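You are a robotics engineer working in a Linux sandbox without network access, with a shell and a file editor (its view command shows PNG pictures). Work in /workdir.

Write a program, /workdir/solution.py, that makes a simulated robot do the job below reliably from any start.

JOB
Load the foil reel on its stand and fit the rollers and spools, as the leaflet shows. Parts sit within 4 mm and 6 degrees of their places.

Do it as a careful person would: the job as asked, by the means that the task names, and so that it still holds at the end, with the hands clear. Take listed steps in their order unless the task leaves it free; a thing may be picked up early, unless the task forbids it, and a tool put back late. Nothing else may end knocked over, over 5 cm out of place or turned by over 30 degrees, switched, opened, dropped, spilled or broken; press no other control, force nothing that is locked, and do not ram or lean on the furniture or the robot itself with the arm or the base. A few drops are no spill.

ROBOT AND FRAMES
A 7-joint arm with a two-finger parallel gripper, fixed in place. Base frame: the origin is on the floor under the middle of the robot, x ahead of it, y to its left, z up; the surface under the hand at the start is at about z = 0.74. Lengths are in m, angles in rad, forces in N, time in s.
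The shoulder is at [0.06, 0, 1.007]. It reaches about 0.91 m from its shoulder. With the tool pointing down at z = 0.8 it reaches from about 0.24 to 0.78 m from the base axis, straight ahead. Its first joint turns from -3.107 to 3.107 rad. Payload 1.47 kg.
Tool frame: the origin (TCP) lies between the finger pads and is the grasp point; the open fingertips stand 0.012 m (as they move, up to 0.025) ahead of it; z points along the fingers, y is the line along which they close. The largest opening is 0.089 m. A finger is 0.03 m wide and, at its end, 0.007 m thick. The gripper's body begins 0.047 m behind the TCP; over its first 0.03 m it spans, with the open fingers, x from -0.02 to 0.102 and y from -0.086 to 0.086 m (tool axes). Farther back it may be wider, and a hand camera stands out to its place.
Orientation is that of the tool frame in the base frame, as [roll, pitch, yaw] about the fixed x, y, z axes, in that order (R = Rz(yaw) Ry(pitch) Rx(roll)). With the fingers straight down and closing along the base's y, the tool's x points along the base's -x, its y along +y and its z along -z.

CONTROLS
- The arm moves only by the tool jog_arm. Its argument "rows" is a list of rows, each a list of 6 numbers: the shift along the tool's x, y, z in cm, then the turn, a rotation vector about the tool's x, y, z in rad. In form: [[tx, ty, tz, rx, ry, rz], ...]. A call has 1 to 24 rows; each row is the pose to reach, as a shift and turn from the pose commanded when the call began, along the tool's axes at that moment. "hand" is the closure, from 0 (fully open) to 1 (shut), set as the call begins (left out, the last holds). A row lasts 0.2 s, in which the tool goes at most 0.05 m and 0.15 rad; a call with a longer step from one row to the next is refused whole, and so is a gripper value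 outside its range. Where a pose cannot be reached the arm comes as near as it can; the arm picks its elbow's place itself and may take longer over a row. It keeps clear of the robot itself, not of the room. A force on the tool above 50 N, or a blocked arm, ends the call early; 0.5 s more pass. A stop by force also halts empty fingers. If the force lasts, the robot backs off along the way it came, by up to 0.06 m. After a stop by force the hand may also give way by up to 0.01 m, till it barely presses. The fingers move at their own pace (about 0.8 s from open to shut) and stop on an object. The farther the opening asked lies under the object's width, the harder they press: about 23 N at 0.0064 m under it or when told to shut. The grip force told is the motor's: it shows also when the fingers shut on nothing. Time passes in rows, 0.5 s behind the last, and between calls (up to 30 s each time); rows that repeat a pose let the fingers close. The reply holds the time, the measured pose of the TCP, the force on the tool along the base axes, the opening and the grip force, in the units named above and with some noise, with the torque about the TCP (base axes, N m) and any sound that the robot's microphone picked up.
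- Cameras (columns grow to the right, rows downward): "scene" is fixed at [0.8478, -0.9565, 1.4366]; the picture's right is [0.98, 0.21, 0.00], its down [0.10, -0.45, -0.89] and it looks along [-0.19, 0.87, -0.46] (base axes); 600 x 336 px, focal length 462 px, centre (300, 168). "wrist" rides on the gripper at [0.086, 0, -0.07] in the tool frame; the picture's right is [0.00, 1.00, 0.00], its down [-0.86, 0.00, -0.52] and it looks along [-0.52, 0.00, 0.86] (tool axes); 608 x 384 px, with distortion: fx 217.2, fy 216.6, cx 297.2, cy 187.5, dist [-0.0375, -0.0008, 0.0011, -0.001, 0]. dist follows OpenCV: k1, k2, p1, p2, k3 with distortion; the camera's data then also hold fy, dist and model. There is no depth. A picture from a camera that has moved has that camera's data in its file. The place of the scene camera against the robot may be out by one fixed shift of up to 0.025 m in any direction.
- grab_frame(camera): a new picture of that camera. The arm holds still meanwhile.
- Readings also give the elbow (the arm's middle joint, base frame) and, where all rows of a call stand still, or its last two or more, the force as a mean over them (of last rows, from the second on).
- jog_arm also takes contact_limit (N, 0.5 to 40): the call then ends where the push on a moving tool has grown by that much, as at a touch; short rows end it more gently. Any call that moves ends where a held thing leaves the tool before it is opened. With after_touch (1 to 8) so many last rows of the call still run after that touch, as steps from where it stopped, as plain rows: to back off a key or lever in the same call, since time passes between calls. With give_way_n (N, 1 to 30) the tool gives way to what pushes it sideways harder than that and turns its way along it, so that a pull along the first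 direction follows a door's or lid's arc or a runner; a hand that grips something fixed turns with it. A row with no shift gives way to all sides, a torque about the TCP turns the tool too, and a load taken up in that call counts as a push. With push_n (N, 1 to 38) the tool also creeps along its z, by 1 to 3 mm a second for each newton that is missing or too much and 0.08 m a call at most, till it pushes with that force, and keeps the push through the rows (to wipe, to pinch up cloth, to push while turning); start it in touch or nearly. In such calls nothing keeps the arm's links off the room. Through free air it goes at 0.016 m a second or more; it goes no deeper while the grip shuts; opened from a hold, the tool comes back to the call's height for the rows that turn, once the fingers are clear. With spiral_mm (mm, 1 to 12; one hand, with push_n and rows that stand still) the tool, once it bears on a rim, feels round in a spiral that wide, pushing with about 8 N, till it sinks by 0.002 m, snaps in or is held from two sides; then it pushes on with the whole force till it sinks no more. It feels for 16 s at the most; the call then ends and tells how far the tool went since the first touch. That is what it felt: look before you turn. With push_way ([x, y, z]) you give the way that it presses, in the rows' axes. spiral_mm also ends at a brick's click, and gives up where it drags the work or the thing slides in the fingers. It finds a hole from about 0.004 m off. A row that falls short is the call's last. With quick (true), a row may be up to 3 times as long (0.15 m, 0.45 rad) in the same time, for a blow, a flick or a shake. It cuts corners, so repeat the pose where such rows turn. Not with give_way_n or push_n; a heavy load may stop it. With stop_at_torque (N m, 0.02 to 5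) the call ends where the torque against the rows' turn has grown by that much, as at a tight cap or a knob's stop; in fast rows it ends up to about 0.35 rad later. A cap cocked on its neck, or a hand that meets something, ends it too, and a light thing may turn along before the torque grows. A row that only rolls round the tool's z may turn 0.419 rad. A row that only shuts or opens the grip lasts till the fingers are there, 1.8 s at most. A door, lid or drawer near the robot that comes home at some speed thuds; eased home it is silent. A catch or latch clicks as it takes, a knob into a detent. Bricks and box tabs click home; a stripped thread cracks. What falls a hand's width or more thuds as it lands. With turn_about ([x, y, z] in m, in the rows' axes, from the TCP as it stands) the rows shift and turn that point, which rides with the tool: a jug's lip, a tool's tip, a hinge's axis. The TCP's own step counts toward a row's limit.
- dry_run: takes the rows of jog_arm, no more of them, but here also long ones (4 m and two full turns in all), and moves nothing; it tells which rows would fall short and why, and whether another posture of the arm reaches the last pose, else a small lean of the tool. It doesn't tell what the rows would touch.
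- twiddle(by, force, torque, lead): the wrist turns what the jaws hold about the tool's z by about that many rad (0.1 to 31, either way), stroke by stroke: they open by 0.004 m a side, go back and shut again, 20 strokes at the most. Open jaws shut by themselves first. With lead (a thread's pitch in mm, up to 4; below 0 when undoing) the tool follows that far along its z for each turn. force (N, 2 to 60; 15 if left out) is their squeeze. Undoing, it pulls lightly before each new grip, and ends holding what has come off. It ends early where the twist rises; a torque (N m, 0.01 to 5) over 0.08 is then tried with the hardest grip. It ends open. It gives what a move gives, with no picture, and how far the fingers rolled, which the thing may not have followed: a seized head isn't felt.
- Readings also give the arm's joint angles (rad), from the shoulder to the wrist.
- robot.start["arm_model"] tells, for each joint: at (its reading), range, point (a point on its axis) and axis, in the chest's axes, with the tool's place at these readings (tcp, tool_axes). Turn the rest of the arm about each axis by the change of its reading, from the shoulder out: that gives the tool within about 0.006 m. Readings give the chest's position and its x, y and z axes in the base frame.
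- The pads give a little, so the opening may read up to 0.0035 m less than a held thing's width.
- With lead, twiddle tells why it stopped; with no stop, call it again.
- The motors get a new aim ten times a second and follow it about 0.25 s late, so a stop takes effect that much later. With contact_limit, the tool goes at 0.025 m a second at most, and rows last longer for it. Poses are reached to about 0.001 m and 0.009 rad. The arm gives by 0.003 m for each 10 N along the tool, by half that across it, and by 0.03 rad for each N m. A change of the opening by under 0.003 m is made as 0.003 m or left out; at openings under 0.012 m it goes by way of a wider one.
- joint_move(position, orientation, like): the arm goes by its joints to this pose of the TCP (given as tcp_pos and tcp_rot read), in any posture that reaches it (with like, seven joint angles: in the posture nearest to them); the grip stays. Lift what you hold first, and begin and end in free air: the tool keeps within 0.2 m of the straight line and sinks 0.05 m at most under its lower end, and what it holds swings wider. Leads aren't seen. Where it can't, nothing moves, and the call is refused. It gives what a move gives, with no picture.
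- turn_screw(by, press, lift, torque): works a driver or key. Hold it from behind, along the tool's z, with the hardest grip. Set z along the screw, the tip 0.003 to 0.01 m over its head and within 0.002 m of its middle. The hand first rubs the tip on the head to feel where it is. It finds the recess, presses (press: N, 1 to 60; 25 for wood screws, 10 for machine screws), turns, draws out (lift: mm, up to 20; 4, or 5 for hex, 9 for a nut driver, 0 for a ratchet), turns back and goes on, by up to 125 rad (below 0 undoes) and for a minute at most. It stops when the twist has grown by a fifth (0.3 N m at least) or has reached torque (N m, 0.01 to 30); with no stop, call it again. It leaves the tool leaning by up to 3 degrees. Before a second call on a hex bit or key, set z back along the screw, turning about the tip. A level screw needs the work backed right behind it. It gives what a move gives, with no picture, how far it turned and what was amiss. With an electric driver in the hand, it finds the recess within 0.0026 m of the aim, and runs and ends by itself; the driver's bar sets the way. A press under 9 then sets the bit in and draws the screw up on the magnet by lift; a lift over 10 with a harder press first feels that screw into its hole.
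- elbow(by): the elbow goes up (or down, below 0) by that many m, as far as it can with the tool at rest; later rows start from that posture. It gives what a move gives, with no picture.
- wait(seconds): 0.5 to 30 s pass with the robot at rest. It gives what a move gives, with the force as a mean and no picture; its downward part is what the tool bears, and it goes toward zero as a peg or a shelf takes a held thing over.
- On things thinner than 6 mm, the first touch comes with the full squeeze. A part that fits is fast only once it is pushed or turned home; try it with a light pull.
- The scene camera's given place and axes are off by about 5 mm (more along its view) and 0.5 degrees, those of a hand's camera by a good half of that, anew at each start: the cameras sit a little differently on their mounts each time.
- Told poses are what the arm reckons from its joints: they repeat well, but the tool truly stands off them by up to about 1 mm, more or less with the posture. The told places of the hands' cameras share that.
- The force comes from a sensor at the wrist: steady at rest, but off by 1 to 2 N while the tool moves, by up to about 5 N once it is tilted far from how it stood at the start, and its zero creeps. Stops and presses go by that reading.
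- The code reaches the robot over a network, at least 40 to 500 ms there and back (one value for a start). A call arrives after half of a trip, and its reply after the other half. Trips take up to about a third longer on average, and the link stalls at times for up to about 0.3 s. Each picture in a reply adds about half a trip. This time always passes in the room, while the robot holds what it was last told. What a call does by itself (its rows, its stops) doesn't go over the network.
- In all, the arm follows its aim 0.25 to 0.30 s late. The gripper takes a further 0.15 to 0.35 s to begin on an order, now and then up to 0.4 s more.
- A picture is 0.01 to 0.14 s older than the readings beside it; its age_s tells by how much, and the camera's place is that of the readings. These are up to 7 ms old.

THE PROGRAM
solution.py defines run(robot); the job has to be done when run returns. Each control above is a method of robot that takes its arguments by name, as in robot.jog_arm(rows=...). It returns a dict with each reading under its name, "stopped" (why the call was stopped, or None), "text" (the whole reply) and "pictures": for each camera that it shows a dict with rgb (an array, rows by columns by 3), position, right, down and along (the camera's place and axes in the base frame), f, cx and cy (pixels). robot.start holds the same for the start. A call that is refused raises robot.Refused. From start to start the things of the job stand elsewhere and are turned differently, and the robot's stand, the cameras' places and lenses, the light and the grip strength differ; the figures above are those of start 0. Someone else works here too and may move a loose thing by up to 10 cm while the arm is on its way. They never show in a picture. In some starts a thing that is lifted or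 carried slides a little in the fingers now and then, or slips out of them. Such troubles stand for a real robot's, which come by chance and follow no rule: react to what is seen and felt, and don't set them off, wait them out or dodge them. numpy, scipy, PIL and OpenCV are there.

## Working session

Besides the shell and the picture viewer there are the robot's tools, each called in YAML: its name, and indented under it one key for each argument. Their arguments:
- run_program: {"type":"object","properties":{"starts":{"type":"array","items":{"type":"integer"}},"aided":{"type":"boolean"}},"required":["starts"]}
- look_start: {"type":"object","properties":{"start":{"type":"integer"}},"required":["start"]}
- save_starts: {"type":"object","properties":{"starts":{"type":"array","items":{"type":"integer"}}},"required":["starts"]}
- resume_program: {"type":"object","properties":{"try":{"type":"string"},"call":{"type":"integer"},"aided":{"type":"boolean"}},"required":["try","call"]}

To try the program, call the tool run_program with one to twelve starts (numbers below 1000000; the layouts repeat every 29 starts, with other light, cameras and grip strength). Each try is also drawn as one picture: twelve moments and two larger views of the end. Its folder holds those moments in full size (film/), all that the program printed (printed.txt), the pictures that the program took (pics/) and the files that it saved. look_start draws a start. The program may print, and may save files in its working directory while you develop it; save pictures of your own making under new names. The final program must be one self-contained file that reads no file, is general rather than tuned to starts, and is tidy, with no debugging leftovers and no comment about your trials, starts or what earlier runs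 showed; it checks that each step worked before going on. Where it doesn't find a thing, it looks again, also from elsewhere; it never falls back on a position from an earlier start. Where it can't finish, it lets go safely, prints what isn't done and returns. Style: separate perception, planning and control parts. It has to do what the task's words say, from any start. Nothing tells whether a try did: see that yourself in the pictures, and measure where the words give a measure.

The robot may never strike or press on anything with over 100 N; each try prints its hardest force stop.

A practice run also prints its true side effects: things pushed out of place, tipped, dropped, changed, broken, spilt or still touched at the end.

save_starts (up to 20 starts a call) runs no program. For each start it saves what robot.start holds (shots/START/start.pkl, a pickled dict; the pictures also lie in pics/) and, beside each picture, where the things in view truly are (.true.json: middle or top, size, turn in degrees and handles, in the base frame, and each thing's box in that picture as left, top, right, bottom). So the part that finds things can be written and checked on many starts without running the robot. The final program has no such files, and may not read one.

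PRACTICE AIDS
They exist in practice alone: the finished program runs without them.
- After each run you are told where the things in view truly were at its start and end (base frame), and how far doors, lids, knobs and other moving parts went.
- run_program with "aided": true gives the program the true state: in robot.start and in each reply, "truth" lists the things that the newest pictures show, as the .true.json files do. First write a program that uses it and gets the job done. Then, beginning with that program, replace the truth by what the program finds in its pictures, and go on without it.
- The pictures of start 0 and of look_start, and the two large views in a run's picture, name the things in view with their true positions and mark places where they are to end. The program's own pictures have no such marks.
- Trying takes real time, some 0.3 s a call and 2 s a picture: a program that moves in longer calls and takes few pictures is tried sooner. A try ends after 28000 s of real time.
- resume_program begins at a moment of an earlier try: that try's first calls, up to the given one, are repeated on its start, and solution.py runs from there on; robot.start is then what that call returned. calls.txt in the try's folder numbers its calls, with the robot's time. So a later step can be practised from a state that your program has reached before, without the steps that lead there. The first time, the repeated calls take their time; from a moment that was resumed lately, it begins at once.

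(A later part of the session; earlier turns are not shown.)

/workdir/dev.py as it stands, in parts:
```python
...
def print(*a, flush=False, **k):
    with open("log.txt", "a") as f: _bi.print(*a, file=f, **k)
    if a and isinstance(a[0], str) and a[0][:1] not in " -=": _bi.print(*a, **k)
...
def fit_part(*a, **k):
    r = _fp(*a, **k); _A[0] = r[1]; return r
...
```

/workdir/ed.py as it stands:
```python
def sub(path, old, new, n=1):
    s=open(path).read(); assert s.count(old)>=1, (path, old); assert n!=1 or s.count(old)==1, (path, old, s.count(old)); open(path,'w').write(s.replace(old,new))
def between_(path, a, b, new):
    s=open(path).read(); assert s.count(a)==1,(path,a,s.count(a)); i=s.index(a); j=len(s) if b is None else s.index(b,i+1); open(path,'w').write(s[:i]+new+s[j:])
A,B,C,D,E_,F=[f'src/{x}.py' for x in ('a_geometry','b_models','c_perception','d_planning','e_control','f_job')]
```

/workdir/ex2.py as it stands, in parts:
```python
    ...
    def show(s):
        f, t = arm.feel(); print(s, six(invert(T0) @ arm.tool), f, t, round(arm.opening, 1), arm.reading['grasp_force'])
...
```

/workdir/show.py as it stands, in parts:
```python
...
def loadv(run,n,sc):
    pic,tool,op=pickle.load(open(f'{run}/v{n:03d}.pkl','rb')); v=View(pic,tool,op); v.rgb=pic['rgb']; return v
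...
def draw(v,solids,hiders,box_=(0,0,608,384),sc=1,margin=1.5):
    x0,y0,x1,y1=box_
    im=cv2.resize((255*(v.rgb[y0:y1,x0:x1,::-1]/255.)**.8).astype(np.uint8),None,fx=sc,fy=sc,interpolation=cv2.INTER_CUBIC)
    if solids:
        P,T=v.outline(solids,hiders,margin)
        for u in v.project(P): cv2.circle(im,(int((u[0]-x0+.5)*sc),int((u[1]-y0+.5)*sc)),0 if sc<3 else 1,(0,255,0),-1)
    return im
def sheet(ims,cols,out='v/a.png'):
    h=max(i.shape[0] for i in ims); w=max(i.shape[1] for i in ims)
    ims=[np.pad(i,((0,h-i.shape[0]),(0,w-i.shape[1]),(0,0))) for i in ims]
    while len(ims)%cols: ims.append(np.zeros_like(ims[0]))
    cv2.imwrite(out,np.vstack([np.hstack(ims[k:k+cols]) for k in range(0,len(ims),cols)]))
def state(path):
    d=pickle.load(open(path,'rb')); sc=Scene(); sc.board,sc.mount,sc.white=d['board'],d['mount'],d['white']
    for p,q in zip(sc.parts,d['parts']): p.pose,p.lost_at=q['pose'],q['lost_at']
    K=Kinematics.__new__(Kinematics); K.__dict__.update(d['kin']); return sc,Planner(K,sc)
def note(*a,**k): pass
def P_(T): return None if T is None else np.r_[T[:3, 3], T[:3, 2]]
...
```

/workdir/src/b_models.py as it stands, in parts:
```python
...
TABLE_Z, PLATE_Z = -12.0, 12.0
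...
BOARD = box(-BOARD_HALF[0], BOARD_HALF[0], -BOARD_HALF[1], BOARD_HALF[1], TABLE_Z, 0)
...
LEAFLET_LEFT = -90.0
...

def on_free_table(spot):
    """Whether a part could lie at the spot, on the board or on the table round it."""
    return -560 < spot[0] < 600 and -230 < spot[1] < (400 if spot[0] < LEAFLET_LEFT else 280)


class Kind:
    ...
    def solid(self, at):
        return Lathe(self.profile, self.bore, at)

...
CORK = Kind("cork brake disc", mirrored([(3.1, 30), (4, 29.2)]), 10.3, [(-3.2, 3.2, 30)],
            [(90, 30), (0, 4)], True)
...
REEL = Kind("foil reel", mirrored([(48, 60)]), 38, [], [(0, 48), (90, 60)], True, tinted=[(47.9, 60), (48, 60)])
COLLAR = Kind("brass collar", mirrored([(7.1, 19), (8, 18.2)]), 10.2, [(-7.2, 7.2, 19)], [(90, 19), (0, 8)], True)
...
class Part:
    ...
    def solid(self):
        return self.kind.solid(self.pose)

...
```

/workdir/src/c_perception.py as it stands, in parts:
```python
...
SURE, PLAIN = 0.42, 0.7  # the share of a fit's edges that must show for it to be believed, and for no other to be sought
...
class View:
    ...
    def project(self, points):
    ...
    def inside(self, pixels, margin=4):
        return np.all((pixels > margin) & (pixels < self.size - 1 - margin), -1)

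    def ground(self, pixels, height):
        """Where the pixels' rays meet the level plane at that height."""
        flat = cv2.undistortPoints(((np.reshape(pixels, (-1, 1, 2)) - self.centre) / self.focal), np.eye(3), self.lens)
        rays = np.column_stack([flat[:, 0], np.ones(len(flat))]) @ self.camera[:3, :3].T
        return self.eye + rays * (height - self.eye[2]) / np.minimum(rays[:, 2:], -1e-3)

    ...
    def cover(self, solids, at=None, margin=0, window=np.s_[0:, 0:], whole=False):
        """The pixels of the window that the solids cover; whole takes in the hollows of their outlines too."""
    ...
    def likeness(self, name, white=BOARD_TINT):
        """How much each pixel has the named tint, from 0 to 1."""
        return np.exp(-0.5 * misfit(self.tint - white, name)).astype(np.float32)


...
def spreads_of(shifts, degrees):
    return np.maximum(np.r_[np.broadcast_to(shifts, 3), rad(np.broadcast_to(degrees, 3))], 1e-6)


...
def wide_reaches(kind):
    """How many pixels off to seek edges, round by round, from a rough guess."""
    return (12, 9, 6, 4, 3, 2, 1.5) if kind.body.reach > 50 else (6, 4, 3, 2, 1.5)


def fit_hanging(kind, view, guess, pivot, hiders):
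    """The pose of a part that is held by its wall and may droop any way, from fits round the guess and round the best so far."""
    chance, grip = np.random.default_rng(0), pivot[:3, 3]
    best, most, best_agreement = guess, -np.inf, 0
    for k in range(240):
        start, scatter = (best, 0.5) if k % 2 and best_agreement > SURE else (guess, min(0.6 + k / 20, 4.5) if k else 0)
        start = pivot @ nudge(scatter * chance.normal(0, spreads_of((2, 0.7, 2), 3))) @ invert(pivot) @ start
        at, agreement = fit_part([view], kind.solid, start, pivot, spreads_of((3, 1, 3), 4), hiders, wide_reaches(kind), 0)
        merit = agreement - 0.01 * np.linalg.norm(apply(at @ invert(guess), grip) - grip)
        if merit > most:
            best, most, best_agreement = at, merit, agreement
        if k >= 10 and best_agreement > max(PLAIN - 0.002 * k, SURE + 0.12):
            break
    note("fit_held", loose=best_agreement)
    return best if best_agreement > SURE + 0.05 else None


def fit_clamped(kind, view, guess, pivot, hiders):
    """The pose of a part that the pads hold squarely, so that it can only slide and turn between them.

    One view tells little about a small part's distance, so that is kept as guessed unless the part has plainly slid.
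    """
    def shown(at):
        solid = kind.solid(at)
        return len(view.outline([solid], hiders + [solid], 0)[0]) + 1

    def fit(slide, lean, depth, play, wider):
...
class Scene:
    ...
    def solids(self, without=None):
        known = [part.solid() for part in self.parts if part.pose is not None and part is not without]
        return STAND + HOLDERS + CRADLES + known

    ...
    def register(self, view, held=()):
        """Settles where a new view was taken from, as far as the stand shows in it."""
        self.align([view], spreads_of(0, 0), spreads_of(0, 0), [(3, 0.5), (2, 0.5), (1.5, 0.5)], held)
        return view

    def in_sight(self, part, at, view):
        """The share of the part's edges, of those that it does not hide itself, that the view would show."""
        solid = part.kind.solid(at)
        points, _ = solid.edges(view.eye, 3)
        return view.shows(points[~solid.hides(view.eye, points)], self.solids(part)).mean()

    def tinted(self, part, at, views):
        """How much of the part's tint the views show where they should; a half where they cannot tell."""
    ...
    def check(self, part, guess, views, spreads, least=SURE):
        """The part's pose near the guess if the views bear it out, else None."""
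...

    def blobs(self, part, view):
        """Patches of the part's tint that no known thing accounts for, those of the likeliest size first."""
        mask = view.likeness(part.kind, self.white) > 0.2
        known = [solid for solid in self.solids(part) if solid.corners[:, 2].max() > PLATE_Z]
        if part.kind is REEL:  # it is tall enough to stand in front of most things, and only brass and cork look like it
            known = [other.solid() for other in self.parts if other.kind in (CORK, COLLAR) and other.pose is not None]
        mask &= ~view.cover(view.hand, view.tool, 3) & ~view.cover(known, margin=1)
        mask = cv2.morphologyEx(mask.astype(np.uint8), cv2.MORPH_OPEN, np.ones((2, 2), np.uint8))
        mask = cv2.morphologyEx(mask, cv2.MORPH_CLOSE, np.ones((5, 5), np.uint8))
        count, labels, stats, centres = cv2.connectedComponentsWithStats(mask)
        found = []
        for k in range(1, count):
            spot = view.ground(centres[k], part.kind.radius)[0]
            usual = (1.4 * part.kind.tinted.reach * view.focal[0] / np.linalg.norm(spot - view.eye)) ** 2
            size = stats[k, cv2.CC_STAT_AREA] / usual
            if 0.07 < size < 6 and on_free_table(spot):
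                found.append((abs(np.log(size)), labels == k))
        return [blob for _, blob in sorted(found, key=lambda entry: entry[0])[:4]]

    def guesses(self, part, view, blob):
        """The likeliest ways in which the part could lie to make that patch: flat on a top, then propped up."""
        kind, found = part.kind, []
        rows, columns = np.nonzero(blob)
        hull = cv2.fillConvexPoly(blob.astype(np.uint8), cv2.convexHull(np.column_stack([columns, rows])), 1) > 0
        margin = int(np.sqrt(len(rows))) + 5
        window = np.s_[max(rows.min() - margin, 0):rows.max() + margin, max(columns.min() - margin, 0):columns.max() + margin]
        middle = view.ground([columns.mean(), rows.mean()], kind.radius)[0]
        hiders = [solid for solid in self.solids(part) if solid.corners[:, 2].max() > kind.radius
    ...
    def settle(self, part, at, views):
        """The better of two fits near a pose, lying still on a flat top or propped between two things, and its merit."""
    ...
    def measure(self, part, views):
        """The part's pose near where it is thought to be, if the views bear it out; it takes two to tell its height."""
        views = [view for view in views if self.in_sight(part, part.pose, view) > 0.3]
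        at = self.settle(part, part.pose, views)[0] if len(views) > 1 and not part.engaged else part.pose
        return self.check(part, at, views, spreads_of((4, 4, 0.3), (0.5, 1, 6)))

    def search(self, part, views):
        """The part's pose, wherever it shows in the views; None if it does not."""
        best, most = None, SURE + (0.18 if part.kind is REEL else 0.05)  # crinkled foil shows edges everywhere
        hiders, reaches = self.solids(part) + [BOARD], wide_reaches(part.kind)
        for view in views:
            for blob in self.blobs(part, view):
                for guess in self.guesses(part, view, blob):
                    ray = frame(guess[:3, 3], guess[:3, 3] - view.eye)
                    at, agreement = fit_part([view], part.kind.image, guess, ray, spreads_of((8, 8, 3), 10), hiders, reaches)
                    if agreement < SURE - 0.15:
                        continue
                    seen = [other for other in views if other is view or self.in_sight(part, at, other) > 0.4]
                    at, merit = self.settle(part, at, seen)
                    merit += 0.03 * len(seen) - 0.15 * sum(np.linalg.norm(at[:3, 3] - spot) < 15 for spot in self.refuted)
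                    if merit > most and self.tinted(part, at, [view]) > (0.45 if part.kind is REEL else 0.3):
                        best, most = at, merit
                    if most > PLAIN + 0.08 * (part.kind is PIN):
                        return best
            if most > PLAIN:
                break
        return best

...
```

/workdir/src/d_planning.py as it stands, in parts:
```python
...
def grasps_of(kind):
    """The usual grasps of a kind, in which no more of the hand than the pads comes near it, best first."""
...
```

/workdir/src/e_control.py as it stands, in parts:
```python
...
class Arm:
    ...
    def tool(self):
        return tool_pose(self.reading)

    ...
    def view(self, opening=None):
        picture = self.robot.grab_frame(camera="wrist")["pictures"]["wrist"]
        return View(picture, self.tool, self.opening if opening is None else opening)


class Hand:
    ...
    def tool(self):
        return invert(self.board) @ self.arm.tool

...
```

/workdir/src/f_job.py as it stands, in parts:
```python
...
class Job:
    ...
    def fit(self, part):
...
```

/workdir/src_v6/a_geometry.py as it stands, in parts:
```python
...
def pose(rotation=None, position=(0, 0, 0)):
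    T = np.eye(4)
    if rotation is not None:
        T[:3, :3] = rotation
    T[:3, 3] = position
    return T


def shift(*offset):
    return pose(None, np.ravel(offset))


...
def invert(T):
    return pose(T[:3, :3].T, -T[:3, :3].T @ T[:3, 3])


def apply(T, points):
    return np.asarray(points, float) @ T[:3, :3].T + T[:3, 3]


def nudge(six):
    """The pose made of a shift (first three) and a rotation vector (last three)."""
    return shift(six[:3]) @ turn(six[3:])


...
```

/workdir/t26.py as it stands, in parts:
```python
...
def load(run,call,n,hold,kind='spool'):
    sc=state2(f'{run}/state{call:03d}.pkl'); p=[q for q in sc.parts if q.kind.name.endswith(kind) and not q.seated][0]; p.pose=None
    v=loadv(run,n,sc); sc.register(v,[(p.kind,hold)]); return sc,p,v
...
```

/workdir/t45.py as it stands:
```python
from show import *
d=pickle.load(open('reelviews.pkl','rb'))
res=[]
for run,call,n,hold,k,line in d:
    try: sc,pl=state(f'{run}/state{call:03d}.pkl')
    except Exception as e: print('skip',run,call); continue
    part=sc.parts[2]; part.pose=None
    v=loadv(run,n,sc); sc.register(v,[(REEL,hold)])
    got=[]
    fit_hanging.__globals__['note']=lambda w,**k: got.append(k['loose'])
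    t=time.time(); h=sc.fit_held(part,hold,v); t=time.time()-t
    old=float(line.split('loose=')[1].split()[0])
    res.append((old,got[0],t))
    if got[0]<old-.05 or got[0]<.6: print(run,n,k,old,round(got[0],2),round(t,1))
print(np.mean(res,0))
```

View /workdir/v/a.png

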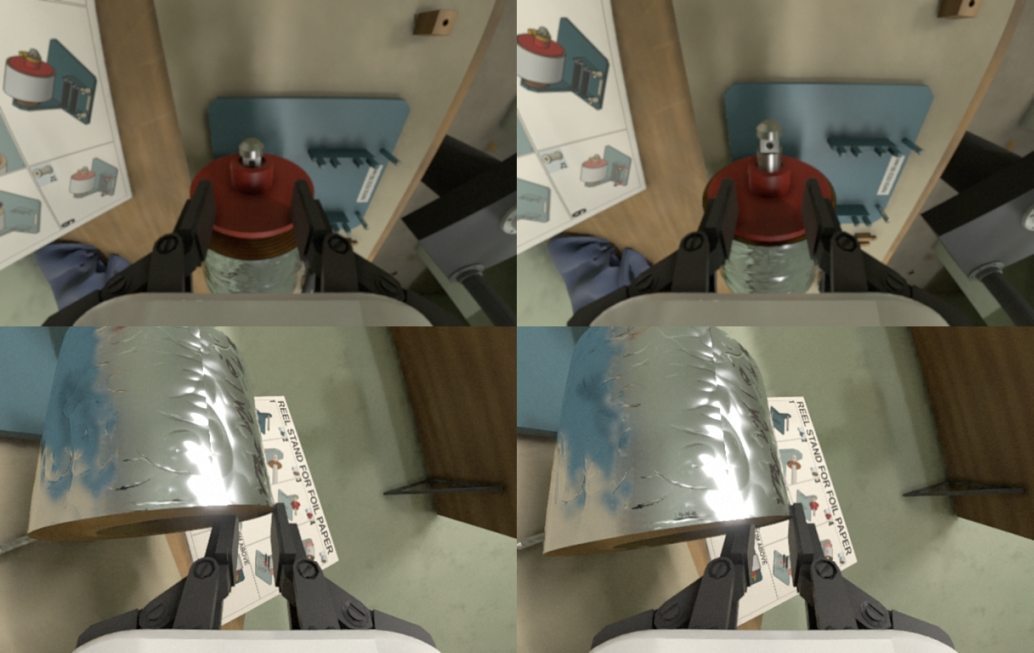

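```bash
cd /workdir; export OMP_NUM_THREADS=1 OPENBLAS_NUM_THREADS=1; grep -B6 -A3 "passed its limit" runs/018_start91/log.txt | cut -c1-200; python - <<'E'
from ed import *
between_(C,"def fit_hanging(","def fit_clamped(",'''def fit_hanging(kind, view, guess, pivot, hiders):
    """The pose of a part that is held by its wall, where it may slide out and droop any way.

    It is the best of many fits, which begin ever farther from the guess, and round the best so far.
    """
    chance, grip = np.random.default_rng(0), pivot[:3, 3]
    outwards = guess[:3, 2] * np.sign(guess[:3, 2] @ (guess[:3, 3] - grip))
    best, most, best_agreement = guess, -np.inf, 0
    for k in range(240):
        if k % 2 and best_agreement > SURE:
            start, scatter = best, spreads_of(1, 1.5)
        else:
            slide, shifts, turns = min(k / 30, 1) * chance.random(3)
            start, scatter = shift(14 * slide * outwards) @ guess, spreads_of(shifts * np.array([9, 3, 9]), 16 * turns)
        start = pivot @ nudge(chance.normal(0, scatter)) @ invert(pivot) @ start
        at, agreement = fit_part([view], kind.solid, start, pivot, spreads_of((3, 1, 3), 4), hiders, wide_reaches(kind), 0)
        merit = agreement - 0.01 * np.linalg.norm(apply(at @ invert(guess), grip) - grip)
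        if merit > most:
            best, most, best_agreement = at, merit, agreement
        if k >= 14 and best_agreement > max(PLAIN - 0.001 * k, SURE + 0.12):
            break
    note("fit_held", loose=best_agreement)
    return best if best_agreement > SURE + 0.05 else None


''')
sub(C,'''                    at, merit = self.settle(part, at, seen)
                    merit += ''','''                    at, merit = self.settle(part, at, seen)
                    if any(np.linalg.norm((twin.pose - at)[:3, 3]) < 1.4 * part.kind.radius for twin in twins):
                        continue
                    merit += ''')
sub(C,'''        hiders, reaches = self.solids(part) + [BOARD], wide_reaches(part.kind)
''','''        hiders, reaches = self.solids(part) + [BOARD], wide_reaches(part.kind)
        twins = [other for other in self.parts if other.kind is part.kind and other is not part and other.pose is not None]
''')
E
python - <<'E'
import pickle,numpy as np
exec(open('/workdir/show.py').read().split("if __name__")[0])
d=pickle.load(open('reelviews.pkl','rb'))
G=lambda t:[g for g in grasps_of(REEL) if np.abs(g.hold[:3,3]-t).max()<.1][0].hold
a,b=G([28.03,-57.62,37.88]),G([-28.03,57.62,37.88])
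if len(d)==126:
    d=[('runs/032_start210',150,29,a,0,'loose=0.37'),('runs/032_start210',188,34,a,0,'loose=0.78')]+[('runs/030_start207',171,n,b,0,'loose=0.78') for n in (24,32,39,47)]+d
    pickle.dump(d,open('reelviews.pkl','wb'))
E
sed -i 's/if got\[0\]<old-.05 or got\[0\]<.6:/if abs(got[0]-old)>.05 or got[0]<.6 or t>3:/' t45.py; time python t45.py
```

```text
    opening 27.0 -> 27.2 F=0.0
  view 33 t=606
    register d=[ 0.68 -0.39  0.62  0.22  0.06  0.  ]
    check lock pin at=[ 63.5   80.86 105.2    0.     0.01  -1.  ] d=[-0.66  0.28 -0.43] agree=0.82
    confirm errors=[0.2  1.15 0.44] seated=True
-- call 219 t=606: guide roller
    STOP the force on the tool passed its limit at 50 N (the readings are from  [2.4, -2.1, 2.7]
    swing [ 0.14  0.57  0.    1.3   1.02  1.62 -0.52] [-0.46  1.43  1.1   0.97  0.23  1.7  -1.52] [-42.33 161.89  17.12  25.8    4.51 -63.9 ]
  view 34 t=622
    register d=[ 0.01 -0.57  0.22  0.05  0.03  0.05]
Still running in the background as job /tmp/bash_jobs.1000/be7d9a236a58 (pid 11207).
```

```bash
tail -25 /tmp/bash_jobs.1000/be7d9a236a58/stdout; cat /tmp/bash_jobs.1000/be7d9a236a58/stderr
```

```text
runs/032_start210 29 0 0.37 0.72 5.7
runs/030_start207 24 0 0.78 0.87 1.5
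runs/017_start58 17 0 0.79 0.72 1.3
runs/018_start91 18 0 0.7 0.84 2.0
runs/019_start97 18 1 0.64 0.64 8.9
runs/020_start125 18 1 0.66 0.74 1.3
runs/025_start148 17 0 0.67 0.73 1.4
runs/025_start152 17 0 0.73 0.8 2.2
runs/025_start152 19 2 0.67 0.76 1.9
runs/025_start156 30 1 0.61 0.61 8.3
runs/025_start156 31 2 0.63 0.6 6.9
runs/025_start162 18 0 0.71 0.77 1.6
runs/025_start163 17 0 0.57 0.78 2.3
runs/025_start163 18 1 0.65 0.79 1.5
runs/025_start163 19 2 0.65 0.8 2.3
runs/025_start163 20 3 0.6 0.8 1.3
runs/027_start166 19 1 0.6 0.68 2.4
runs/027_start166 20 2 0.6 0.7 2.0
runs/027_start171 18 0 0.57 0.72 1.3
runs/027_start171 25 1 0.68 0.41 17.1
runs/027_start171 28 0 0.67 0.75 2.0
runs/027_start174 19 1 0.64 0.72 1.0
runs/027_start174 22 4 0.64 0.64 4.6
runs/027_start178 23 0 0.34 0.37 15.6
[0.75 0.76 1.95]

real	9m40.322s
user	7m14.990s
sys	0m2.564s
```

```bash
cd /workdir; export OMP_NUM_THREADS=1 OPENBLAS_NUM_THREADS=1; cat > t46.py <<'E'
from show import *
d=pickle.load(open('reelviews.pkl','rb'))
hard=[('171',25),('178',23),('210',29),('207',32)]
R=np.random.default_rng(1)
for run,call,n,hold,k,line in d:
    if (run[-3:],n) not in hard[int(sys.argv[1])::2]: continue
    sc,pl=state(f'{run}/state{call:03d}.pkl'); part=sc.parts[2]; part.pose=None
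    v=loadv(run,n,sc); sc.register(v,[(REEL,hold)])
    guess=v.tool@hold; pivot=v.tool@shift(0,0,15); out=[]
    for reaches in ((12,9,6,4,3,2,1.5),(28,20,14,9,6,4,3,2,1.5)):
      o=[]
      for k in range(300):
        start=pivot@nudge(R.normal(0,spreads_of(R.random()*np.array((10,3,10)),R.random()*22)))@invert(pivot)@guess
        at,ag=fit_part([v],REEL.solid,start,pivot,spreads_of((3,1,3),4),sc.solids(part),reaches,0)
        o.append((ag,at))
      o.sort(key=lambda e:-e[0]); h=invert(v.tool)@o[0][1]; g=np.array([0,0,15.])
      print(run,n,reaches[0],round(o[0][0],2),'hits',sum(a>.6 for a,_ in o),h[:3,3]-hold[:3,3],np.degrees(np.cross(hold[:3,2],h[:3,2])),'axial',(h[:3,3]-g)@h[:3,2]-(hold[:3,3]-g)@hold[:3,2],flush=True)
E
python t46.py 0 & python t46.py 1; wait
```

```text
runs/030_start207 32 12 0.78 hits 5 [-18.7   -7.54  10.21] [ 8.95 -5.13 10.97] axial -8.046265272009173
runs/032_start210 29 12 0.48 hits 0 [ 7.18  2.69 13.  ] [-4.61 -0.98  4.22] axial -8.349187383339796
runs/030_start207 32 28 0.78 hits 40 [-18.63  -7.84   9.94] [ 9.28 -5.42 11.41] axial -7.348201970974962
runs/032_start210 29 28 0.72 hits 10 [10.33  2.    9.19] [-4.66 -0.78  4.35] axial -7.8297163213572745
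runs/027_start171 25 12 0.69 hits 4 [-1.99  0.22  5.21] [-2.21 -6.68 -0.42] axial -0.9213127482781829
runs/027_start178 23 12 0.37 hits 0 [ 2.62 -0.87 11.34] [ 5.49 12.2   0.7 ] axial -2.2237152326201794
runs/027_start171 25 28 0.69 hits 12 [-1.99  0.22  5.22] [-2.21 -6.68 -0.42] axial -0.921508140272536
runs/027_start178 23 28 0.82 hits 7 [10.04 -8.67 29.68] [14.9  27.71  4.  ] axial -5.211080561139731
```

```bash
cd /workdir; export OMP_NUM_THREADS=1 OPENBLAS_NUM_THREADS=1; python - <<'E'
from ed import *
between_(C,"    for k in range(240):\n","        merit = agreement - 0.01 * np.linalg.norm(apply(at @ invert(guess), grip)",'''    for k in range(240):
        if k % 2 and best_agreement > SURE:
            start, scatter, wider = best, spreads_of(1, 1.5), ()
        else:
            slide, shifts, turns = min(k / 30, 1) * chance.random(3)
            start, scatter = shift(12 * slide * outwards) @ guess, spreads_of(shifts * np.array([9, 3, 9]), 20 * turns)
            wider = (28, 20, 15) if k % 4 or k > 30 else ()
        start = pivot @ nudge(chance.normal(0, scatter)) @ invert(pivot) @ start
        at, agreement = fit_part([view], kind.solid, start, pivot, spreads_of((3, 1, 3), 4), hiders, wider + wide_reaches(kind), 0)
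''')
E
sed -i 's/^for run,call,n,hold,k,line in d:/for run,call,n,hold,k,line in d[int(sys.argv[1])::2]:/' t45.py; time (python t45.py 0 & python t45.py 1; wait)
```

```text
runs/019_start97 18 1 0.64 0.64 5.3
runs/025_start156 30 1 0.61 0.61 7.1
runs/025_start162 18 0 0.71 0.77 1.1
runs/025_start163 17 0 0.57 0.78 1.1
runs/025_start163 19 2 0.65 0.79 1.3
runs/027_start166 19 1 0.6 0.68 1.5
runs/027_start171 18 0 0.57 0.72 1.1
runs/027_start174 22 4 0.64 0.64 5.1
runs/027_start178 23 0 0.34 0.8 1.7
[0.74 0.76 1.5 ]
runs/032_start210 29 0 0.37 0.72 6.2
runs/030_start207 24 0 0.78 0.87 1.4
runs/017_start58 17 0 0.79 0.73 1.7
runs/018_start91 18 0 0.7 0.84 1.2
runs/018_start91 20 2 0.8 0.67 3.2
runs/020_start125 18 1 0.66 0.74 1.1
runs/020_start125 20 3 0.7 0.67 5.6
runs/025_start148 17 0 0.67 0.73 1.5
runs/025_start152 17 0 0.73 0.8 1.4
runs/025_start152 19 2 0.67 0.76 1.5
runs/025_start156 31 2 0.63 0.6 7.9
runs/025_start163 18 1 0.65 0.79 1.5
runs/025_start163 20 3 0.6 0.8 1.4
runs/027_start166 20 2 0.6 0.7 1.2
runs/027_start171 28 0 0.67 0.75 1.1
runs/027_start174 19 1 0.64 0.71 1.6
runs/027_start176 20 2 0.8 0.72 1.2
[0.75 0.77 1.59]
real	3m49.504s
user	7m5.270s
sys	0m1.982s
```

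```bash
cd /workdir; awk '/^-- call/{p=($0 ~ /lock pin/)} p' runs/032_start213/log.txt | grep -v "register\|insert\|trace\|swing\|view\|check [^l]" | cut -c1-210 | sed 's/  */ /g' | head -60; cat t41.py
```

```text
-- call 308 t=700: lock pin
 settle at=[439.14 -9.82 11.39 -0.65 0.3 0.7 ] merit=0.43
 check lock pin at=[439.11 -9.77 11.4 -0.65 0.3 0.7 ] d=[-0.03 0.05 0. ] agree=0.37
== lock pin 1.4s NONE
== lock pin 0.5s NONE
== lock pin 4.6s G1.8 w8.0M [-13. 0.02 21.97 0.99 -0.04 -0.14] take z[-0.18 0.71 -0.68] x[-0.66 0.43 0.62] c1.1 leave z[ 0.14 0.08 -0.99] x[-0.99 0.05 -0.14] c1.8
 opening 15.0 -> 15.2 F=0.2
 check lock pin at=[439.76 -7.25 11.39 -0.6 0.38 0.71] d=[ 0.64 2.52 -0.01] agree=0.36
 check lock pin at=[440.58 -6.33 11.21 -0.57 0.45 0.69] d=[ 0.83 0.91 -0.17] agree=0.39
lock pin: it has moved.
-- call 319 t=738: lock pin
 settle at=[441.43 -3.87 9.51 -0.54 0.61 0.58] merit=0.52
 check lock pin at=[441.43 -3.82 9.5 -0.54 0.61 0.58] d=[-0. 0.04 -0.01] agree=0.46
== lock pin 1.1s NONE
== lock pin 0.6s NONE
== lock pin 4.2s G1.6 w4.5M [-18.6 0.1 22.87 0.99 -0.01 -0.12] take z[-0.01 0.57 -0.82] x[-0.54 0.69 0.48] c0.3 leave z[ 0.12 0.03 -0.99] x[-0.99 0.01 -0.12] c0.9
 opening 15.5 -> 15.2 F=0.1
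 check lock pin at=[440.29 -4.87 9.49 -0.59 0.56 0.58] d=[-1.14 -1.04 -0.01] agree=0.54
 check lock pin at=[441.43 -3.76 9.45 -0.54 0.62 0.57] d=[ 1.14 1.11 -0.04] agree=0.49
 opening 0.0 -> 0.0 F=22.0
 opening 15.5 -> 16.0 F=0.1
lock pin: the fingers did not close on it.
-- call 338 t=788: lock pin
 settle at=[441.53 -1.23 6.98 -0.54 0.72 0.43] merit=0.58
 check lock pin at=[439.74 -2.45 6.94 -0.6 0.67 0.43] d=[-1.79 -1.22 -0.04] agree=0.55
== lock pin 1.0s NONE
== lock pin 0.7s NONE
== lock pin 5.1s G1.3 w4.5M [-33.17 -0.26 18.66 1. 0.01 0.05] take z[ 0.16 0.67 -0.72] x[-0.62 0.64 0.46] c0.9 leave z[-0.05 0.08 -1. ] x[-1. -0.02 0.05] c0.7
 opening 11.5 -> 10.9 F=0.0
 check lock pin at=[439.45 -2.28 6.93 -0.58 0.69 0.43] d=[-0.29 0.17 -0. ] agree=0.65
 check lock pin at=[439.08 -2.86 6.97 -0.63 0.65 0.43] d=[-0.37 -0.58 0.03] agree=0.58
 opening 0.0 -> 0.0 F=22.6
 opening 11.5 -> 10.9 F=0.0
lock pin: the fingers did not close on it.
-- call 360 t=837: lock pin
 settle at=[437.31 -4.39 7.92 -0.74 0.58 0.34] merit=0.21
 check lock pin at=None d=None agree=0.24
 search lock pin at=[446.87 7.8 1.52 -0.71 0.68 0.21] t=3.93
 settle at=[448.82 9.09 1.99 -0.64 0.73 0.23] merit=0.63
 check lock pin at=[448.88 9.07 1.97 -0.64 0.74 0.23] d=[ 0.05 -0.02 -0.02] agree=0.56
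== lock pin 0.9s NONE
== lock pin 0.5s NONE
== lock pin 4.9s G1.9 w21.8M [-21.36 -13.15 10.95 -0.45 -0.71 -0.55] take z[ 0.59 0.02 -0.81] x[ 0.8 -0.09 0.59] c0.6 leave z[ 0.79 0.02 -0.61] x[ 0.61 -0.02 0.79] c0.7
 opening 37.8 -> 37.8 F=0.0
 check lock pin at=[448.51 9.42 1.95 -0.61 0.75 0.24] d=[-0.37 0.35 -0.03] agree=0.64
 check lock pin at=[448.71 9.23 2.26 -0.63 0.74 0.23] d=[ 0.19 -0.2 0.31] agree=0.56
 opening 0.0 -> 20.7 F=27.6
 gripped opening=20.7 force=[ 0.6 -0.3 0.7] q=[ 0.18 1.36 -0.04 0.61 -0.61 0.87 1.4 ]
 STOP stopped in row 14: the force on the tool changed by as much as was ask [0.8, -0.5, 1.0]
 opening 30.8 -> 30.8 F=0.0
-- call 396 t=926: lock pin
 settle at=[155.98 -22.06 9. -0.66 0.75 -0. ] merit=0.64
 check lock pin at=[155.99 -22.1 9.04 -0.66 0.75 -0.01] d=[ 0.01 -0.04 0.04] agree=0.55
== lock pin 0.5s G0.7 w18.0 [-25.75 0. 18.5 -1. 0. 0. ] take z[ 0. -0. -1.] x[ 0.66 -0.75 0.01] c0.6 leave z[-0.87 0.5 -0. ] x[-0. 0. 1.] c1.5
 opening 34.0 -> 33.5 F=0.1
 check lock pin at=[155.76 -21.69 8.98 -0.62 0.78 -0. ] d=[-0.23 0.41 -0.06] agree=0.49
 check lock pin at=[155.85 -21.74 9.02 -0.64 0.77 -0.06] d=[ 0.09 -0.05 0.04] agree=0.51
 opening 0.0 -> 17.9 F=28.2
 gripped opening=17.9 force=[ 0.9 -0.2 0.5] q=[ 0.42 0.74 -0.04 1.51 -0.02 0.92 2.07]
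 fit_held firm=0.76 loose=0.78 slide=[1.86 0.04 0.98]
from show import *
sc,pl=state('runs/029_start194/state197.pkl'); part=sc.parts[1]
def d(r): return r and (round(r[0].cost,1),round(r[0].width),P_(r[1].tool),round(r[1].cost,1),P_(r[2].tool@r[0].hold),round(r[2].cost,1))
t=time.time(); print(d(pl.plan(part)),d(pl.relocation(part,grasps_of(CONE))),time.time()-t)
sc,pl=state('runs/029_start196/state221.pkl'); part=sc.parts[2]
for n in (31,32,33,34,35):
    v=loadv('runs/029_start196',n,sc); sc.register(v); print(n,P_(sc.search(part,[v])))
part.pose=shift(-32,261,36); print(d(pl.plan(part)),d(pl.relocation(part,grasps_of(REEL))))
```

```bash
cd /workdir; export OMP_NUM_THREADS=1 OPENBLAS_NUM_THREADS=1; python - <<'E'
from ed import *
between_(C,"    def measure(self, part, views):","        hiders, reaches = self.solids(part) + [BOARD], wide_reaches",'''    def measure(self, part, views):
        """The part's pose near where it is thought to be, if the views bear it out; it takes two to tell its height."""
        at, views = part.pose, [view for view in views if self.in_sight(part, part.pose, view) > 0.3]
        if len(views) > 1 and not part.engaged:
            at, merit = self.settle(part, at, views)
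            better = self.search(part, views, merit + 0.1) if merit < PLAIN - 0.1 else None
            at = at if better is None else better
        return self.check(part, at, views, spreads_of((4, 4, 0.3), (0.5, 1, 6)))

    def search(self, part, views, least=0.0):
        """The part's pose, wherever it shows in the views with more than the least merit; None if it does not."""
        best, most = None, max(least, SURE + (0.18 if part.kind is REEL else 0.05))  # crinkled foil shows edges everywhere
''')
E
cat > t47.py <<'E'
from show import *
import glob,re
cases=[]
for f in sorted(glob.glob('runs/02[7-9]*/log.txt')+glob.glob('runs/03[0-2]*/log.txt')):
    L=open(f).read().split('-- call ')[1:]
    for k,blk in enumerate(L):
        m=re.search(r'settle at=\[(.*?)\] merit=(\S+)',blk)
        if not m or float(m[2])>=.6: continue
        pre=blk[:m.start()]
        if 'search' in pre: continue
        name=blk.split('\n')[0].split(': ')[1]
        outcome=[l for l in blk.split('\n') if l.startswith(name+':') or 'confirm' in l or 'gripped' in l]
        cases.append((f[:-8],int(blk.split()[0]),name,[int(n) for n in re.findall(r'view (\d+)',pre)][-2:],np.array(m[1].split(),float),float(m[2]),[o.strip()[:42] for o in outcome]))
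for run,call,name,ns,p,merit,outcome in cases[int(sys.argv[1])::2]:
    sc,pl=state(f'{run}/state{call:03d}.pkl')
    c=[q for q in sc.parts if q.kind.name==name and q.pose is not None]
    if not c: continue
    part=min(c,key=lambda q:np.linalg.norm(q.pose[:3,3]-p[:3]))
    vs=[sc.register(loadv(run,n,sc)) for n in ns]
    t=time.time(); at=sc.measure(part,vs); t=time.time()-t
    moved=at is None or np.linalg.norm(at[:3,3]-p[:3])>1.5
    print(run[5:],call,name,merit,*( (p,'->',P_(at),None if at is None else round(sc.settle(part,at,vs)[1],2),outcome) if moved else ('same',outcome[-1:] if merit<.5 else '')),flush=True)
E
time (python t47.py 0 & python t47.py 1; wait) 2>&1 | sed 's/  */ /g' | sort | cut -c1-260
```

```text
027_start165 329 edge spool 0.54 same 
027_start169 506 edge spool 0.59 same 
027_start171 126 foil reel 0.33 [156.23 62. 60. -0.94 0.35 0. ] -> [155.82 59.14 59.46 0.87 -0.48 0. ] 0.72 ['gripped opening=24.1 force=[ 1.4 -1.6 0.4', 'foil reel: it lies badly in the hand.']
027_start173 349 edge spool 0.59 same 
027_start178 399 edge spool 0.57 same 
027_start178 464 edge spool 0.52 same 
028_start184 274 lock pin 0.54 [439.87 -2.25 3.99 -0.62 0.71 0.34] -> [440.73 -1.66 5.14 -0.58 0.73 0.37] 0.6 ['gripped opening=54.3 force=[-0.6 0.4 -0.2', 'lock pin: it slipped out of the fingers.']
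028_start187 229 lock pin 0.58 same 
029_start190 399 guide roller 0.49 [-31.36 -55.42 39.89 1. -0.01 0.01] -> [-31.14 -9.45 39.36 1. -0. 0.01] 0.5 []
029_start192 438 edge spool 0.57 same 
030_start199 231 lock pin 0.59 same 
030_start207 531 edge spool 0.56 same 
031_start207 433 edge spool 0.55 same 
032_start212 531 guide roller 0.59 same 
032_start212 664 edge spool -0.05 [28.18 14.27 24.58 0.03 -0.91 0.42] -> None None ['gripped opening=23.5 force=[0.2 0.6 0.3] q', 'confirm errors=[0.37 1.42 0.52] seated=Tru']
032_start213 308 lock pin 0.43 [439.14 -9.82 11.39 -0.65 0.3 0.7 ] -> [440.04 -2.55 5.3 -0.6 0.71 0.36] 0.63 ['lock pin: it has moved.']
032_start213 319 lock pin 0.52 [441.43 -3.87 9.51 -0.54 0.61 0.58] -> [440.38 -1.95 4.84 -0.59 0.72 0.36] 0.63 ['lock pin: the fingers did not close on it.']
032_start213 338 lock pin 0.58 [441.53 -1.23 6.98 -0.54 0.72 0.43] -> [440.2 -1.53 4.17 -0.61 0.73 0.33] 0.68 ['lock pin: the fingers did not close on it.']
032_start213 360 lock pin 0.21 [437.31 -4.39 7.92 -0.74 0.58 0.34] -> [446.89 7.81 1.51 -0.71 0.68 0.21] 0.64 ['gripped opening=20.7 force=[ 0.6 -0.3 0.7']
032_start214 551 edge spool 0.0 [ 554.23 -182.12 0.9 -0.31 -0.95 0. ] -> [ 428.94 -106.52 14.97 -0. 0.01 1. ] 0.5 ['gripped opening=23.9 force=[ 0.6 0.2 -0.4', 'edge spool: it slipped out of the fingers.']
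real	1m16.073s
user	2m26.459s
sys	0m0.797s
```

```bash
cd /workdir; awk '/^-- call/{p=($0 ~ /guide roller/)} p' runs/029_start190/log.txt | grep -v "register\|insert\|trace\|swing\|view\|check [^g]\|opening" | cut -c1-170 | sed 's/  */ /g' | head -40
```

```text
-- call 315 t=744: guide roller
 check guide roller at=[-329.69 -119.35 10.61 1. 0. -0. ] d=[ 0.85 -0.04 -0.33] agree=0.85
 check guide roller at=[-329.63 -54.37 10.93 1. 0. -0. ] d=[ 1.31 -0.12 0.02] agree=0.8
== guide roller 1.3s G2.0 w22.0 [ 0. 0. 22.46 -1. 0. 0. ] take z[-0. -0. -1.] x[-1. -0. 0.] c0.1 leave z[ 0. 0.77 -0.64] x[ 1. -0. -0.] c1.0
 check guide roller at=[-330.44 -54.34 10.93 1. -0. 0.01] d=[-0.81 0.03 -0. ] agree=0.78
 check guide roller at=[-330.27 -54.33 10.8 1. -0. 0.01] d=[ 0.17 0.01 -0.13] agree=0.77
 FORCED DROP guide roller [-67.16 -25.8 92.18 -0.97 -0.23 -0.08]
guide roller: it slipped out of the fingers.
-- call 341 t=796: guide roller
 search guide roller at=[-64.63 -6.68 48.13 -0.84 -0.15 0.51] t=2.24
 settle at=[-64.81 -6.81 48.41 -0.84 -0.15 0.52] merit=0.69
 check guide roller at=[-64.81 -6.81 48.41 -0.84 -0.15 0.52] d=[ 0. -0. -0.] agree=0.74
== guide roller 1.0s G1.4 w22.0 [ 0. 0. 18.46 -0.97 0. -0.26] take z[-0.29 0.44 -0.85] x[ 0.95 0.04 -0.31] c0.8 leave z[-0.26 0.62 -0.74] x[-0.97 -0.17 0.2 ] 
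 check guide roller at=[-64.24 -6.76 48.36 -0.85 -0.15 0.51] d=[ 0.56 0.05 -0.05] agree=0.75
 check guide roller at=[-64.59 -6.64 48.12 -0.84 -0.15 0.51] d=[-0.35 0.12 -0.23] agree=0.74
 fit_held firm=0.62 loose=0.62 slide=[0.09 0.18 0.06]
 held d=[-0.05 -0.17 -0.04 -0.04 -0.25 0.14] agree=0.62 t=0.12
 check guide roller at=[-31.76 -10.02 39.87 1. 0. 0. ] d=[-0.36 -0.59 0.27] agree=0.66
 confirm errors=[0.27 0.34 0.25] seated=True
-- call 378 t=871: guide roller
 check guide roller at=[-330. -119.55 10.94 1. -0. 0.01] d=[ 0.54 -0.24 0. ] agree=0.77
== guide roller 0.7s G2.0 w22.0 [ 0. 0. 22.46 1. 0. 0. ] take z[ 0.01 -0. -1. ] x[ 1. -0. 0.01] c0.2 leave z[ 0. 0. -1.] x[1. 0. 0.] c0.1
 check guide roller at=[-329.98 -119.5 10.92 1. 0. -0. ] d=[ 0.01 0.06 -0.02] agree=0.66
 check guide roller at=[-330. -119.5 10.88 1. 0. 0. ] d=[-0.02 -0. -0.03] agree=0.7
 FORCED DROP guide roller [-31.16 -54.66 84.4 1. -0. 0.01]
guide roller: it slipped out of the fingers.
-- call 399 t=908: guide roller
 settle at=[-31.36 -55.42 39.89 1. -0.01 0.01] merit=0.49
 check guide roller at=[-31.37 -55.42 39.89 1. -0.01 0.01] d=[-0.01 -0. 0. ] agree=0.54
```

```bash
cd /workdir; export OMP_NUM_THREADS=1 OPENBLAS_NUM_THREADS=1; cat > t48.py <<'E'
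from show import *
sc,pl=state('runs/029_start196/state221.pkl'); part=sc.parts[2]
ims=[]
for n in (31,32,33,34,35):
    v=loadv('runs/029_start196',n,sc); sc.register(v)
    at=shift(-32,261,36)
    u=v.project(at[:3,3]); 
    print(n,v.eye,u,round(sc.in_sight(part,at,v),2),[ (b.sum(), np.argwhere(b).mean(0)[::-1]) for b in sc.blobs(part,v)], round(sc.tinted(part,at,[v]),2), sc.fit(part,at,[v],spreads_of(4,5),wide_reaches(REEL))[1])
    s=REEL.solid(at); ims.append(cv2.resize(draw(v,[s],[s]),None,fx=.6,fy=.6,interpolation=cv2.INTER_AREA))
sheet(ims,3)
E
python t48.py
```

```text
31 [-191.33  138.71  255.09] [375.23 191.26] 0.88 [(np.int64(7603), array([398.52, 196.76])), (np.int64(800), array([436.87, 104.34])), (np.int64(989), array([337.65, 171.6 ])), (np.int64(260), array([490.03,  23.44]))] 0.82 0.7524416396618602
32 [  0.09 221.62 244.02] [372.54  80.2 ] 0.76 [(np.int64(33232), array([442.23, 100.62]))] 0.86 0.8583803194482974
33 [-78.35 -43.98 255.27] [493.9   59.68] 0.67 [(np.int64(159), array([432.15, 289.11]))] 0.81 0.8047860259606209
34 [112.07  39.57 243.62] [ 291.83 -150.22] 0.0 [] 0.5 0.0
35 [-410.22  -43.26  254.51] [359.8  330.39] 0.1 [(np.int64(3339), array([464.5 , 179.21])), (np.int64(901), array([466.97, 308.51])), (np.int64(1280), array([514.17, 106.61])), (np.int64(595), array([415.6 , 296.04]))] 0.5 0.6547844079414602
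```

View /workdir/v/a.png

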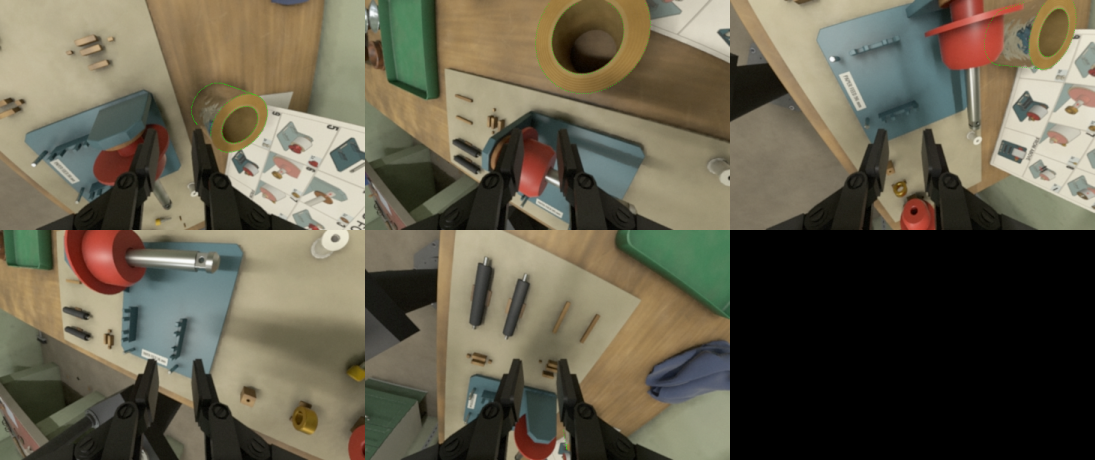

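```bash
cd /workdir; export OMP_NUM_THREADS=1 OPENBLAS_NUM_THREADS=1; cat > t49.py <<'E'
from show import *
sc,pl=state('runs/029_start196/state221.pkl'); part=sc.parts[2]
ims=[]
for n in (31,32,33):
    v=loadv('runs/029_start196',n,sc); sc.register(v)
    L=v.likeness(REEL,sc.white); im=np.dstack([(255*L).astype(np.uint8)]*3)
    for b in sc.blobs(part,v)[:1]:
        print(n,[P_(g) for g in sc.guesses(part,v,b)][:4])
    at=shift(-32,261,36); ring=apply(at,[(49*np.cos(a),49*np.sin(a),48) for a in np.arange(0,6.28,.3)]); u=v.project(ring); u=np.round(u[v.inside(u)]).astype(int)
    print(' ring tint',np.median(v.tint[u[:,1],u[:,0]]-sc.white,0)); u=np.round(v.project(np.array([(-150,215,-12),(-150,260,-12),(-100,200,-12)]))).astype(int); u=u[v.inside(u)]; print(' table',v.tint[u[:,1],u[:,0]]-sc.white)
    ims.append(cv2.resize(im,None,fx=.6,fy=.6,interpolation=cv2.INTER_AREA))
sheet(ims,3)
E
python t49.py
```

```text
31 [array([ -4.87, 309.5 ,  48.  ,  -0.64,  -0.77,   0.  ]), array([  0.04, 304.1 ,  48.  ,  -0.77,  -0.64,   0.  ]), array([-50.25, 260.26,  36.  ,   0.  ,   0.  ,   1.  ]), array([-10.62, 314.37,  48.  ,  -0.5 ,  -0.87,   0.  ])]
 ring tint [ 0.23 -0.56 -0.35]
 table [[ 0.16 -0.17 -0.43]
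 [ 0.17 -0.19 -0.36]
 [ 0.16 -0.19 -0.61]]
32 [array([ 16.43, 239.16,  36.  ,   0.  ,   0.  ,   1.  ]), array([-11.28, 215.4 ,  48.  ,   0.77,   0.64,   0.  ]), array([-18.57, 226.98,  48.  ,   0.94,   0.34,   0.  ]), array([ 56.35, 208.72,  48.  ,  -0.77,   0.64,   0.  ])]
 ring tint [ 0.22 -0.49 -0.31]
 table [[ 0.14 -0.12 -0.25]
 [ 0.16 -0.16 -0.25]
 [ 0.15 -0.13 -0.25]]
33 [array([291.83, 199.17,  48.  ,   0.64,  -0.77,   0.  ]), array([284.38, 193.38,  48.  ,   0.77,  -0.64,   0.  ]), array([314.55, 206.16,  48.  ,   0.17,  -0.98,   0.  ]), array([256.88, 175.72,  60.  ,   0.87,  -0.5 ,   0.  ])]
 ring tint [ 0.22 -0.54 -0.25]
 table [[ 0.8  -0.12 -0.94]]
```

View /workdir/v/a.png

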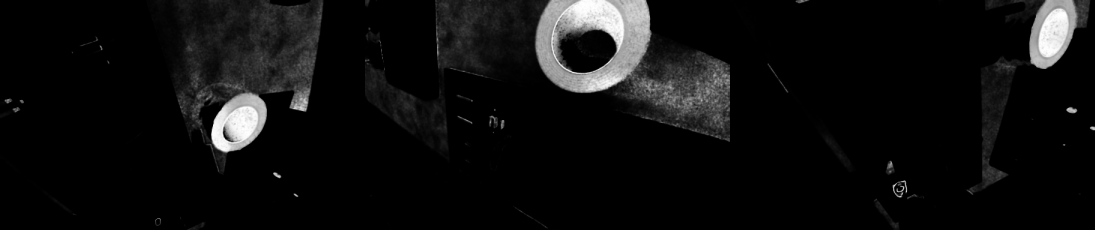

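```bash
cd /workdir; export OMP_NUM_THREADS=1 OPENBLAS_NUM_THREADS=1; cp -r src src_v7; cat t34.py; (python t34.py 'runs/0[23][289]_*' > o1.txt 2>&1 &) ; sleep 5; python - <<'E'
from ed import *
between_(C,"    def blobs(self, part, view):","    def guesses(self",'''    def blobs(self, part, view):
        """Patches of the part's tint that no known thing accounts for, those of the likeliest size first."""
        kind, found = part.kind, []
        known = [solid for solid in self.solids(part) if solid.corners[:, 2].max() > PLATE_Z]
        if kind is REEL:  # it is tall enough to stand in front of most things, and only brass and cork look like it
            known = [other.solid() for other in self.parts if other.kind in (CORK, COLLAR) and other.pose is not None]
        likeness = view.likeness(kind, self.white) * ~view.cover(view.hand, view.tool, 3) * ~view.cover(known, margin=1)
        for least in (0.2, 0.5):  # the table's wood may pass the lower mark and run together with the part
            mask = cv2.morphologyEx((likeness > least).astype(np.uint8), cv2.MORPH_OPEN, np.ones((2, 2), np.uint8))
            mask = cv2.morphologyEx(mask, cv2.MORPH_CLOSE, np.ones((5, 5), np.uint8))
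            count, labels, stats, centres = cv2.connectedComponentsWithStats(mask)
            for k in range(1, count):
                spot, area = view.ground(centres[k], kind.radius)[0], stats[k, cv2.CC_STAT_AREA]
                size = area / (1.4 * kind.tinted.reach * view.focal[0] / np.linalg.norm(spot - view.eye)) ** 2
                if 0.07 < size < 6 and on_free_table(spot, kind.radius):
                    blob = labels == k
                    if not any(np.any(blob & wider) and area > 0.7 * np.count_nonzero(wider) for _, wider in found):
                        found.append((abs(np.log(size)) + least, blob))
        return [blob for _, blob in sorted(found, key=lambda entry: entry[0])[:5]]

''')
sub(B,'''def on_free_table(spot):
    """Whether a part could lie at the spot, on the board or on the table round it."""
    return -560 < spot[0] < 600 and -230 < spot[1] < (400 if spot[0] < LEAFLET_LEFT else 280)
''','''def on_free_table(spot, slack):
    """Whether a part could lie at the spot, on the board or on the table round it."""
    return -560 < spot[0] < 600 and -230 < spot[1] < (390 if spot[0] < LEAFLET_LEFT else 270) + slack
''')
E
python t41.py; python t34.py 'runs/0[23][289]_*' > o2.txt 2>&1; wc -l o1.txt o2.txt
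```

```text
# benchmark of the search on views taken after drops
from show import *
import re,glob
KINDS={k.name:k for k in (CORK,CONE,REEL,COLLAR,PIN,ROLLER,SPOOL)}
EXTRA={('runs/028_start184',416):(7,[-186,-62,17,1,0,.115]),('runs/028_start187',319):(6,[-118.2,20.95,22.92,.99,.11,0]),('runs/028_start183',183):(1,[210.3,80.8,36.5,0,0,-1])}
def vec(s): return np.array([float(x) for x in s.split()])
def cases(pattern):
    out=[]
    for run in sorted(glob.glob(pattern)):
        if not os.path.exists(run+'/log.txt'): continue
        L=open(run+'/log.txt').read().split('\n')
        for i,l in enumerate(L):
            if 'slipped out' not in l: continue
            name=l.split(':')[0]; call=None; views=[]; last=None; ok=False
            for m in L[i+1:]:
                if m.startswith('-- call') and call is None: call=int(m.split()[2])
                if m.startswith('  view'): views.append(int(m.split()[1]))
                r=re.match(r'    check (.*) at=\[(.*?)\]',m)
                if r and r[1]==name: last=vec(r[2])
                if 'touched' in m or 'did not close' in m: break
                if 'gripped' in m: ok=True; break
            if call is None or not os.path.exists(f'{run}/state{call:03d}.pkl'): continue
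            d=pickle.load(open(f'{run}/state{call:03d}.pkl','rb')); ps=job_parts()
            ks=[k for k,q in enumerate(d['parts']) if q['pose'] is None and ps[k].kind.name==name]
            if (run,call) in EXTRA: k,last=EXTRA[run,call]; last=np.array(last,float)
            elif not ok or not ks or last is None: continue
            else: k=ks[0]
            out.append((run,call,k,last,views[:14]))
    return out
def judge(kind,at,true):
    if at is None: return '.'
    d=np.linalg.norm(at[:3,3]-true[:3,3]); a=np.degrees(angle_between(at[:3,2],true[:3,2])); a=min(a,180-a) if kind.reversible else a
    return 'Y' if d<5 and a<10 else 'n' if d<30 else 'X'
if __name__=='__main__':
    tot={}; want=sys.argv[2] if len(sys.argv)>2 else ''
    for run,call,k,a,views in cases(sys.argv[1]):
        sc,pl=state(f'{run}/state{call:03d}.pkl'); part=sc.parts[k]
        if want not in part.kind.name: continue
        true=frame(a[:3],unit(a[3:]),Z if abs(a[5])<.9 else X); res=''; t=time.time()
        for n in views:
            v=loadv(run,n,sc); sc.register(v)
            if np.linalg.norm(v.eye-true[:3,3])<125 or sc.in_sight(part,true,v)<0.6 or np.linalg.norm(v.eye-true[:3,3])>420: continue
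            j=judge(part.kind,sc.search(part,[v]),true); res+=f' {n}{j}'; tot.setdefault(part.kind.name,[]).append(j)
        print(run[5:],call,k,part.kind.name.split()[-1],a.round(1),res,f'{time.time()-t:.0f}s',flush=True)
    for k,v in tot.items(): print(k,{c:v.count(c) for c in 'Yn.X'})
(np.float64(1.7), 75, array([145.83, 127.4 ,  45.89,   0.85,  -0.26,  -0.46]), np.float64(1.8), array([-70.8,  80.3,  95. ,   1. ,  -0. ,  -0. ]), np.float64(0.5)) (np.float64(1.2), 36, array([174.33, 101.02,  71.15,   0.42,  -0.18,  -0.89]), np.float64(0.3), array([-215.5,   70.2,   54. ,    1. ,   -0. ,    0. ]), np.float64(0.3)) 10.567680597305298
31 None
32 [-31.98 261.76  36.     0.    -0.     1.  ]
33 None
34 None
35 None
None None
Still running in the background as job /tmp/bash_jobs.1000/cab2db283270 (pid 11388).
```

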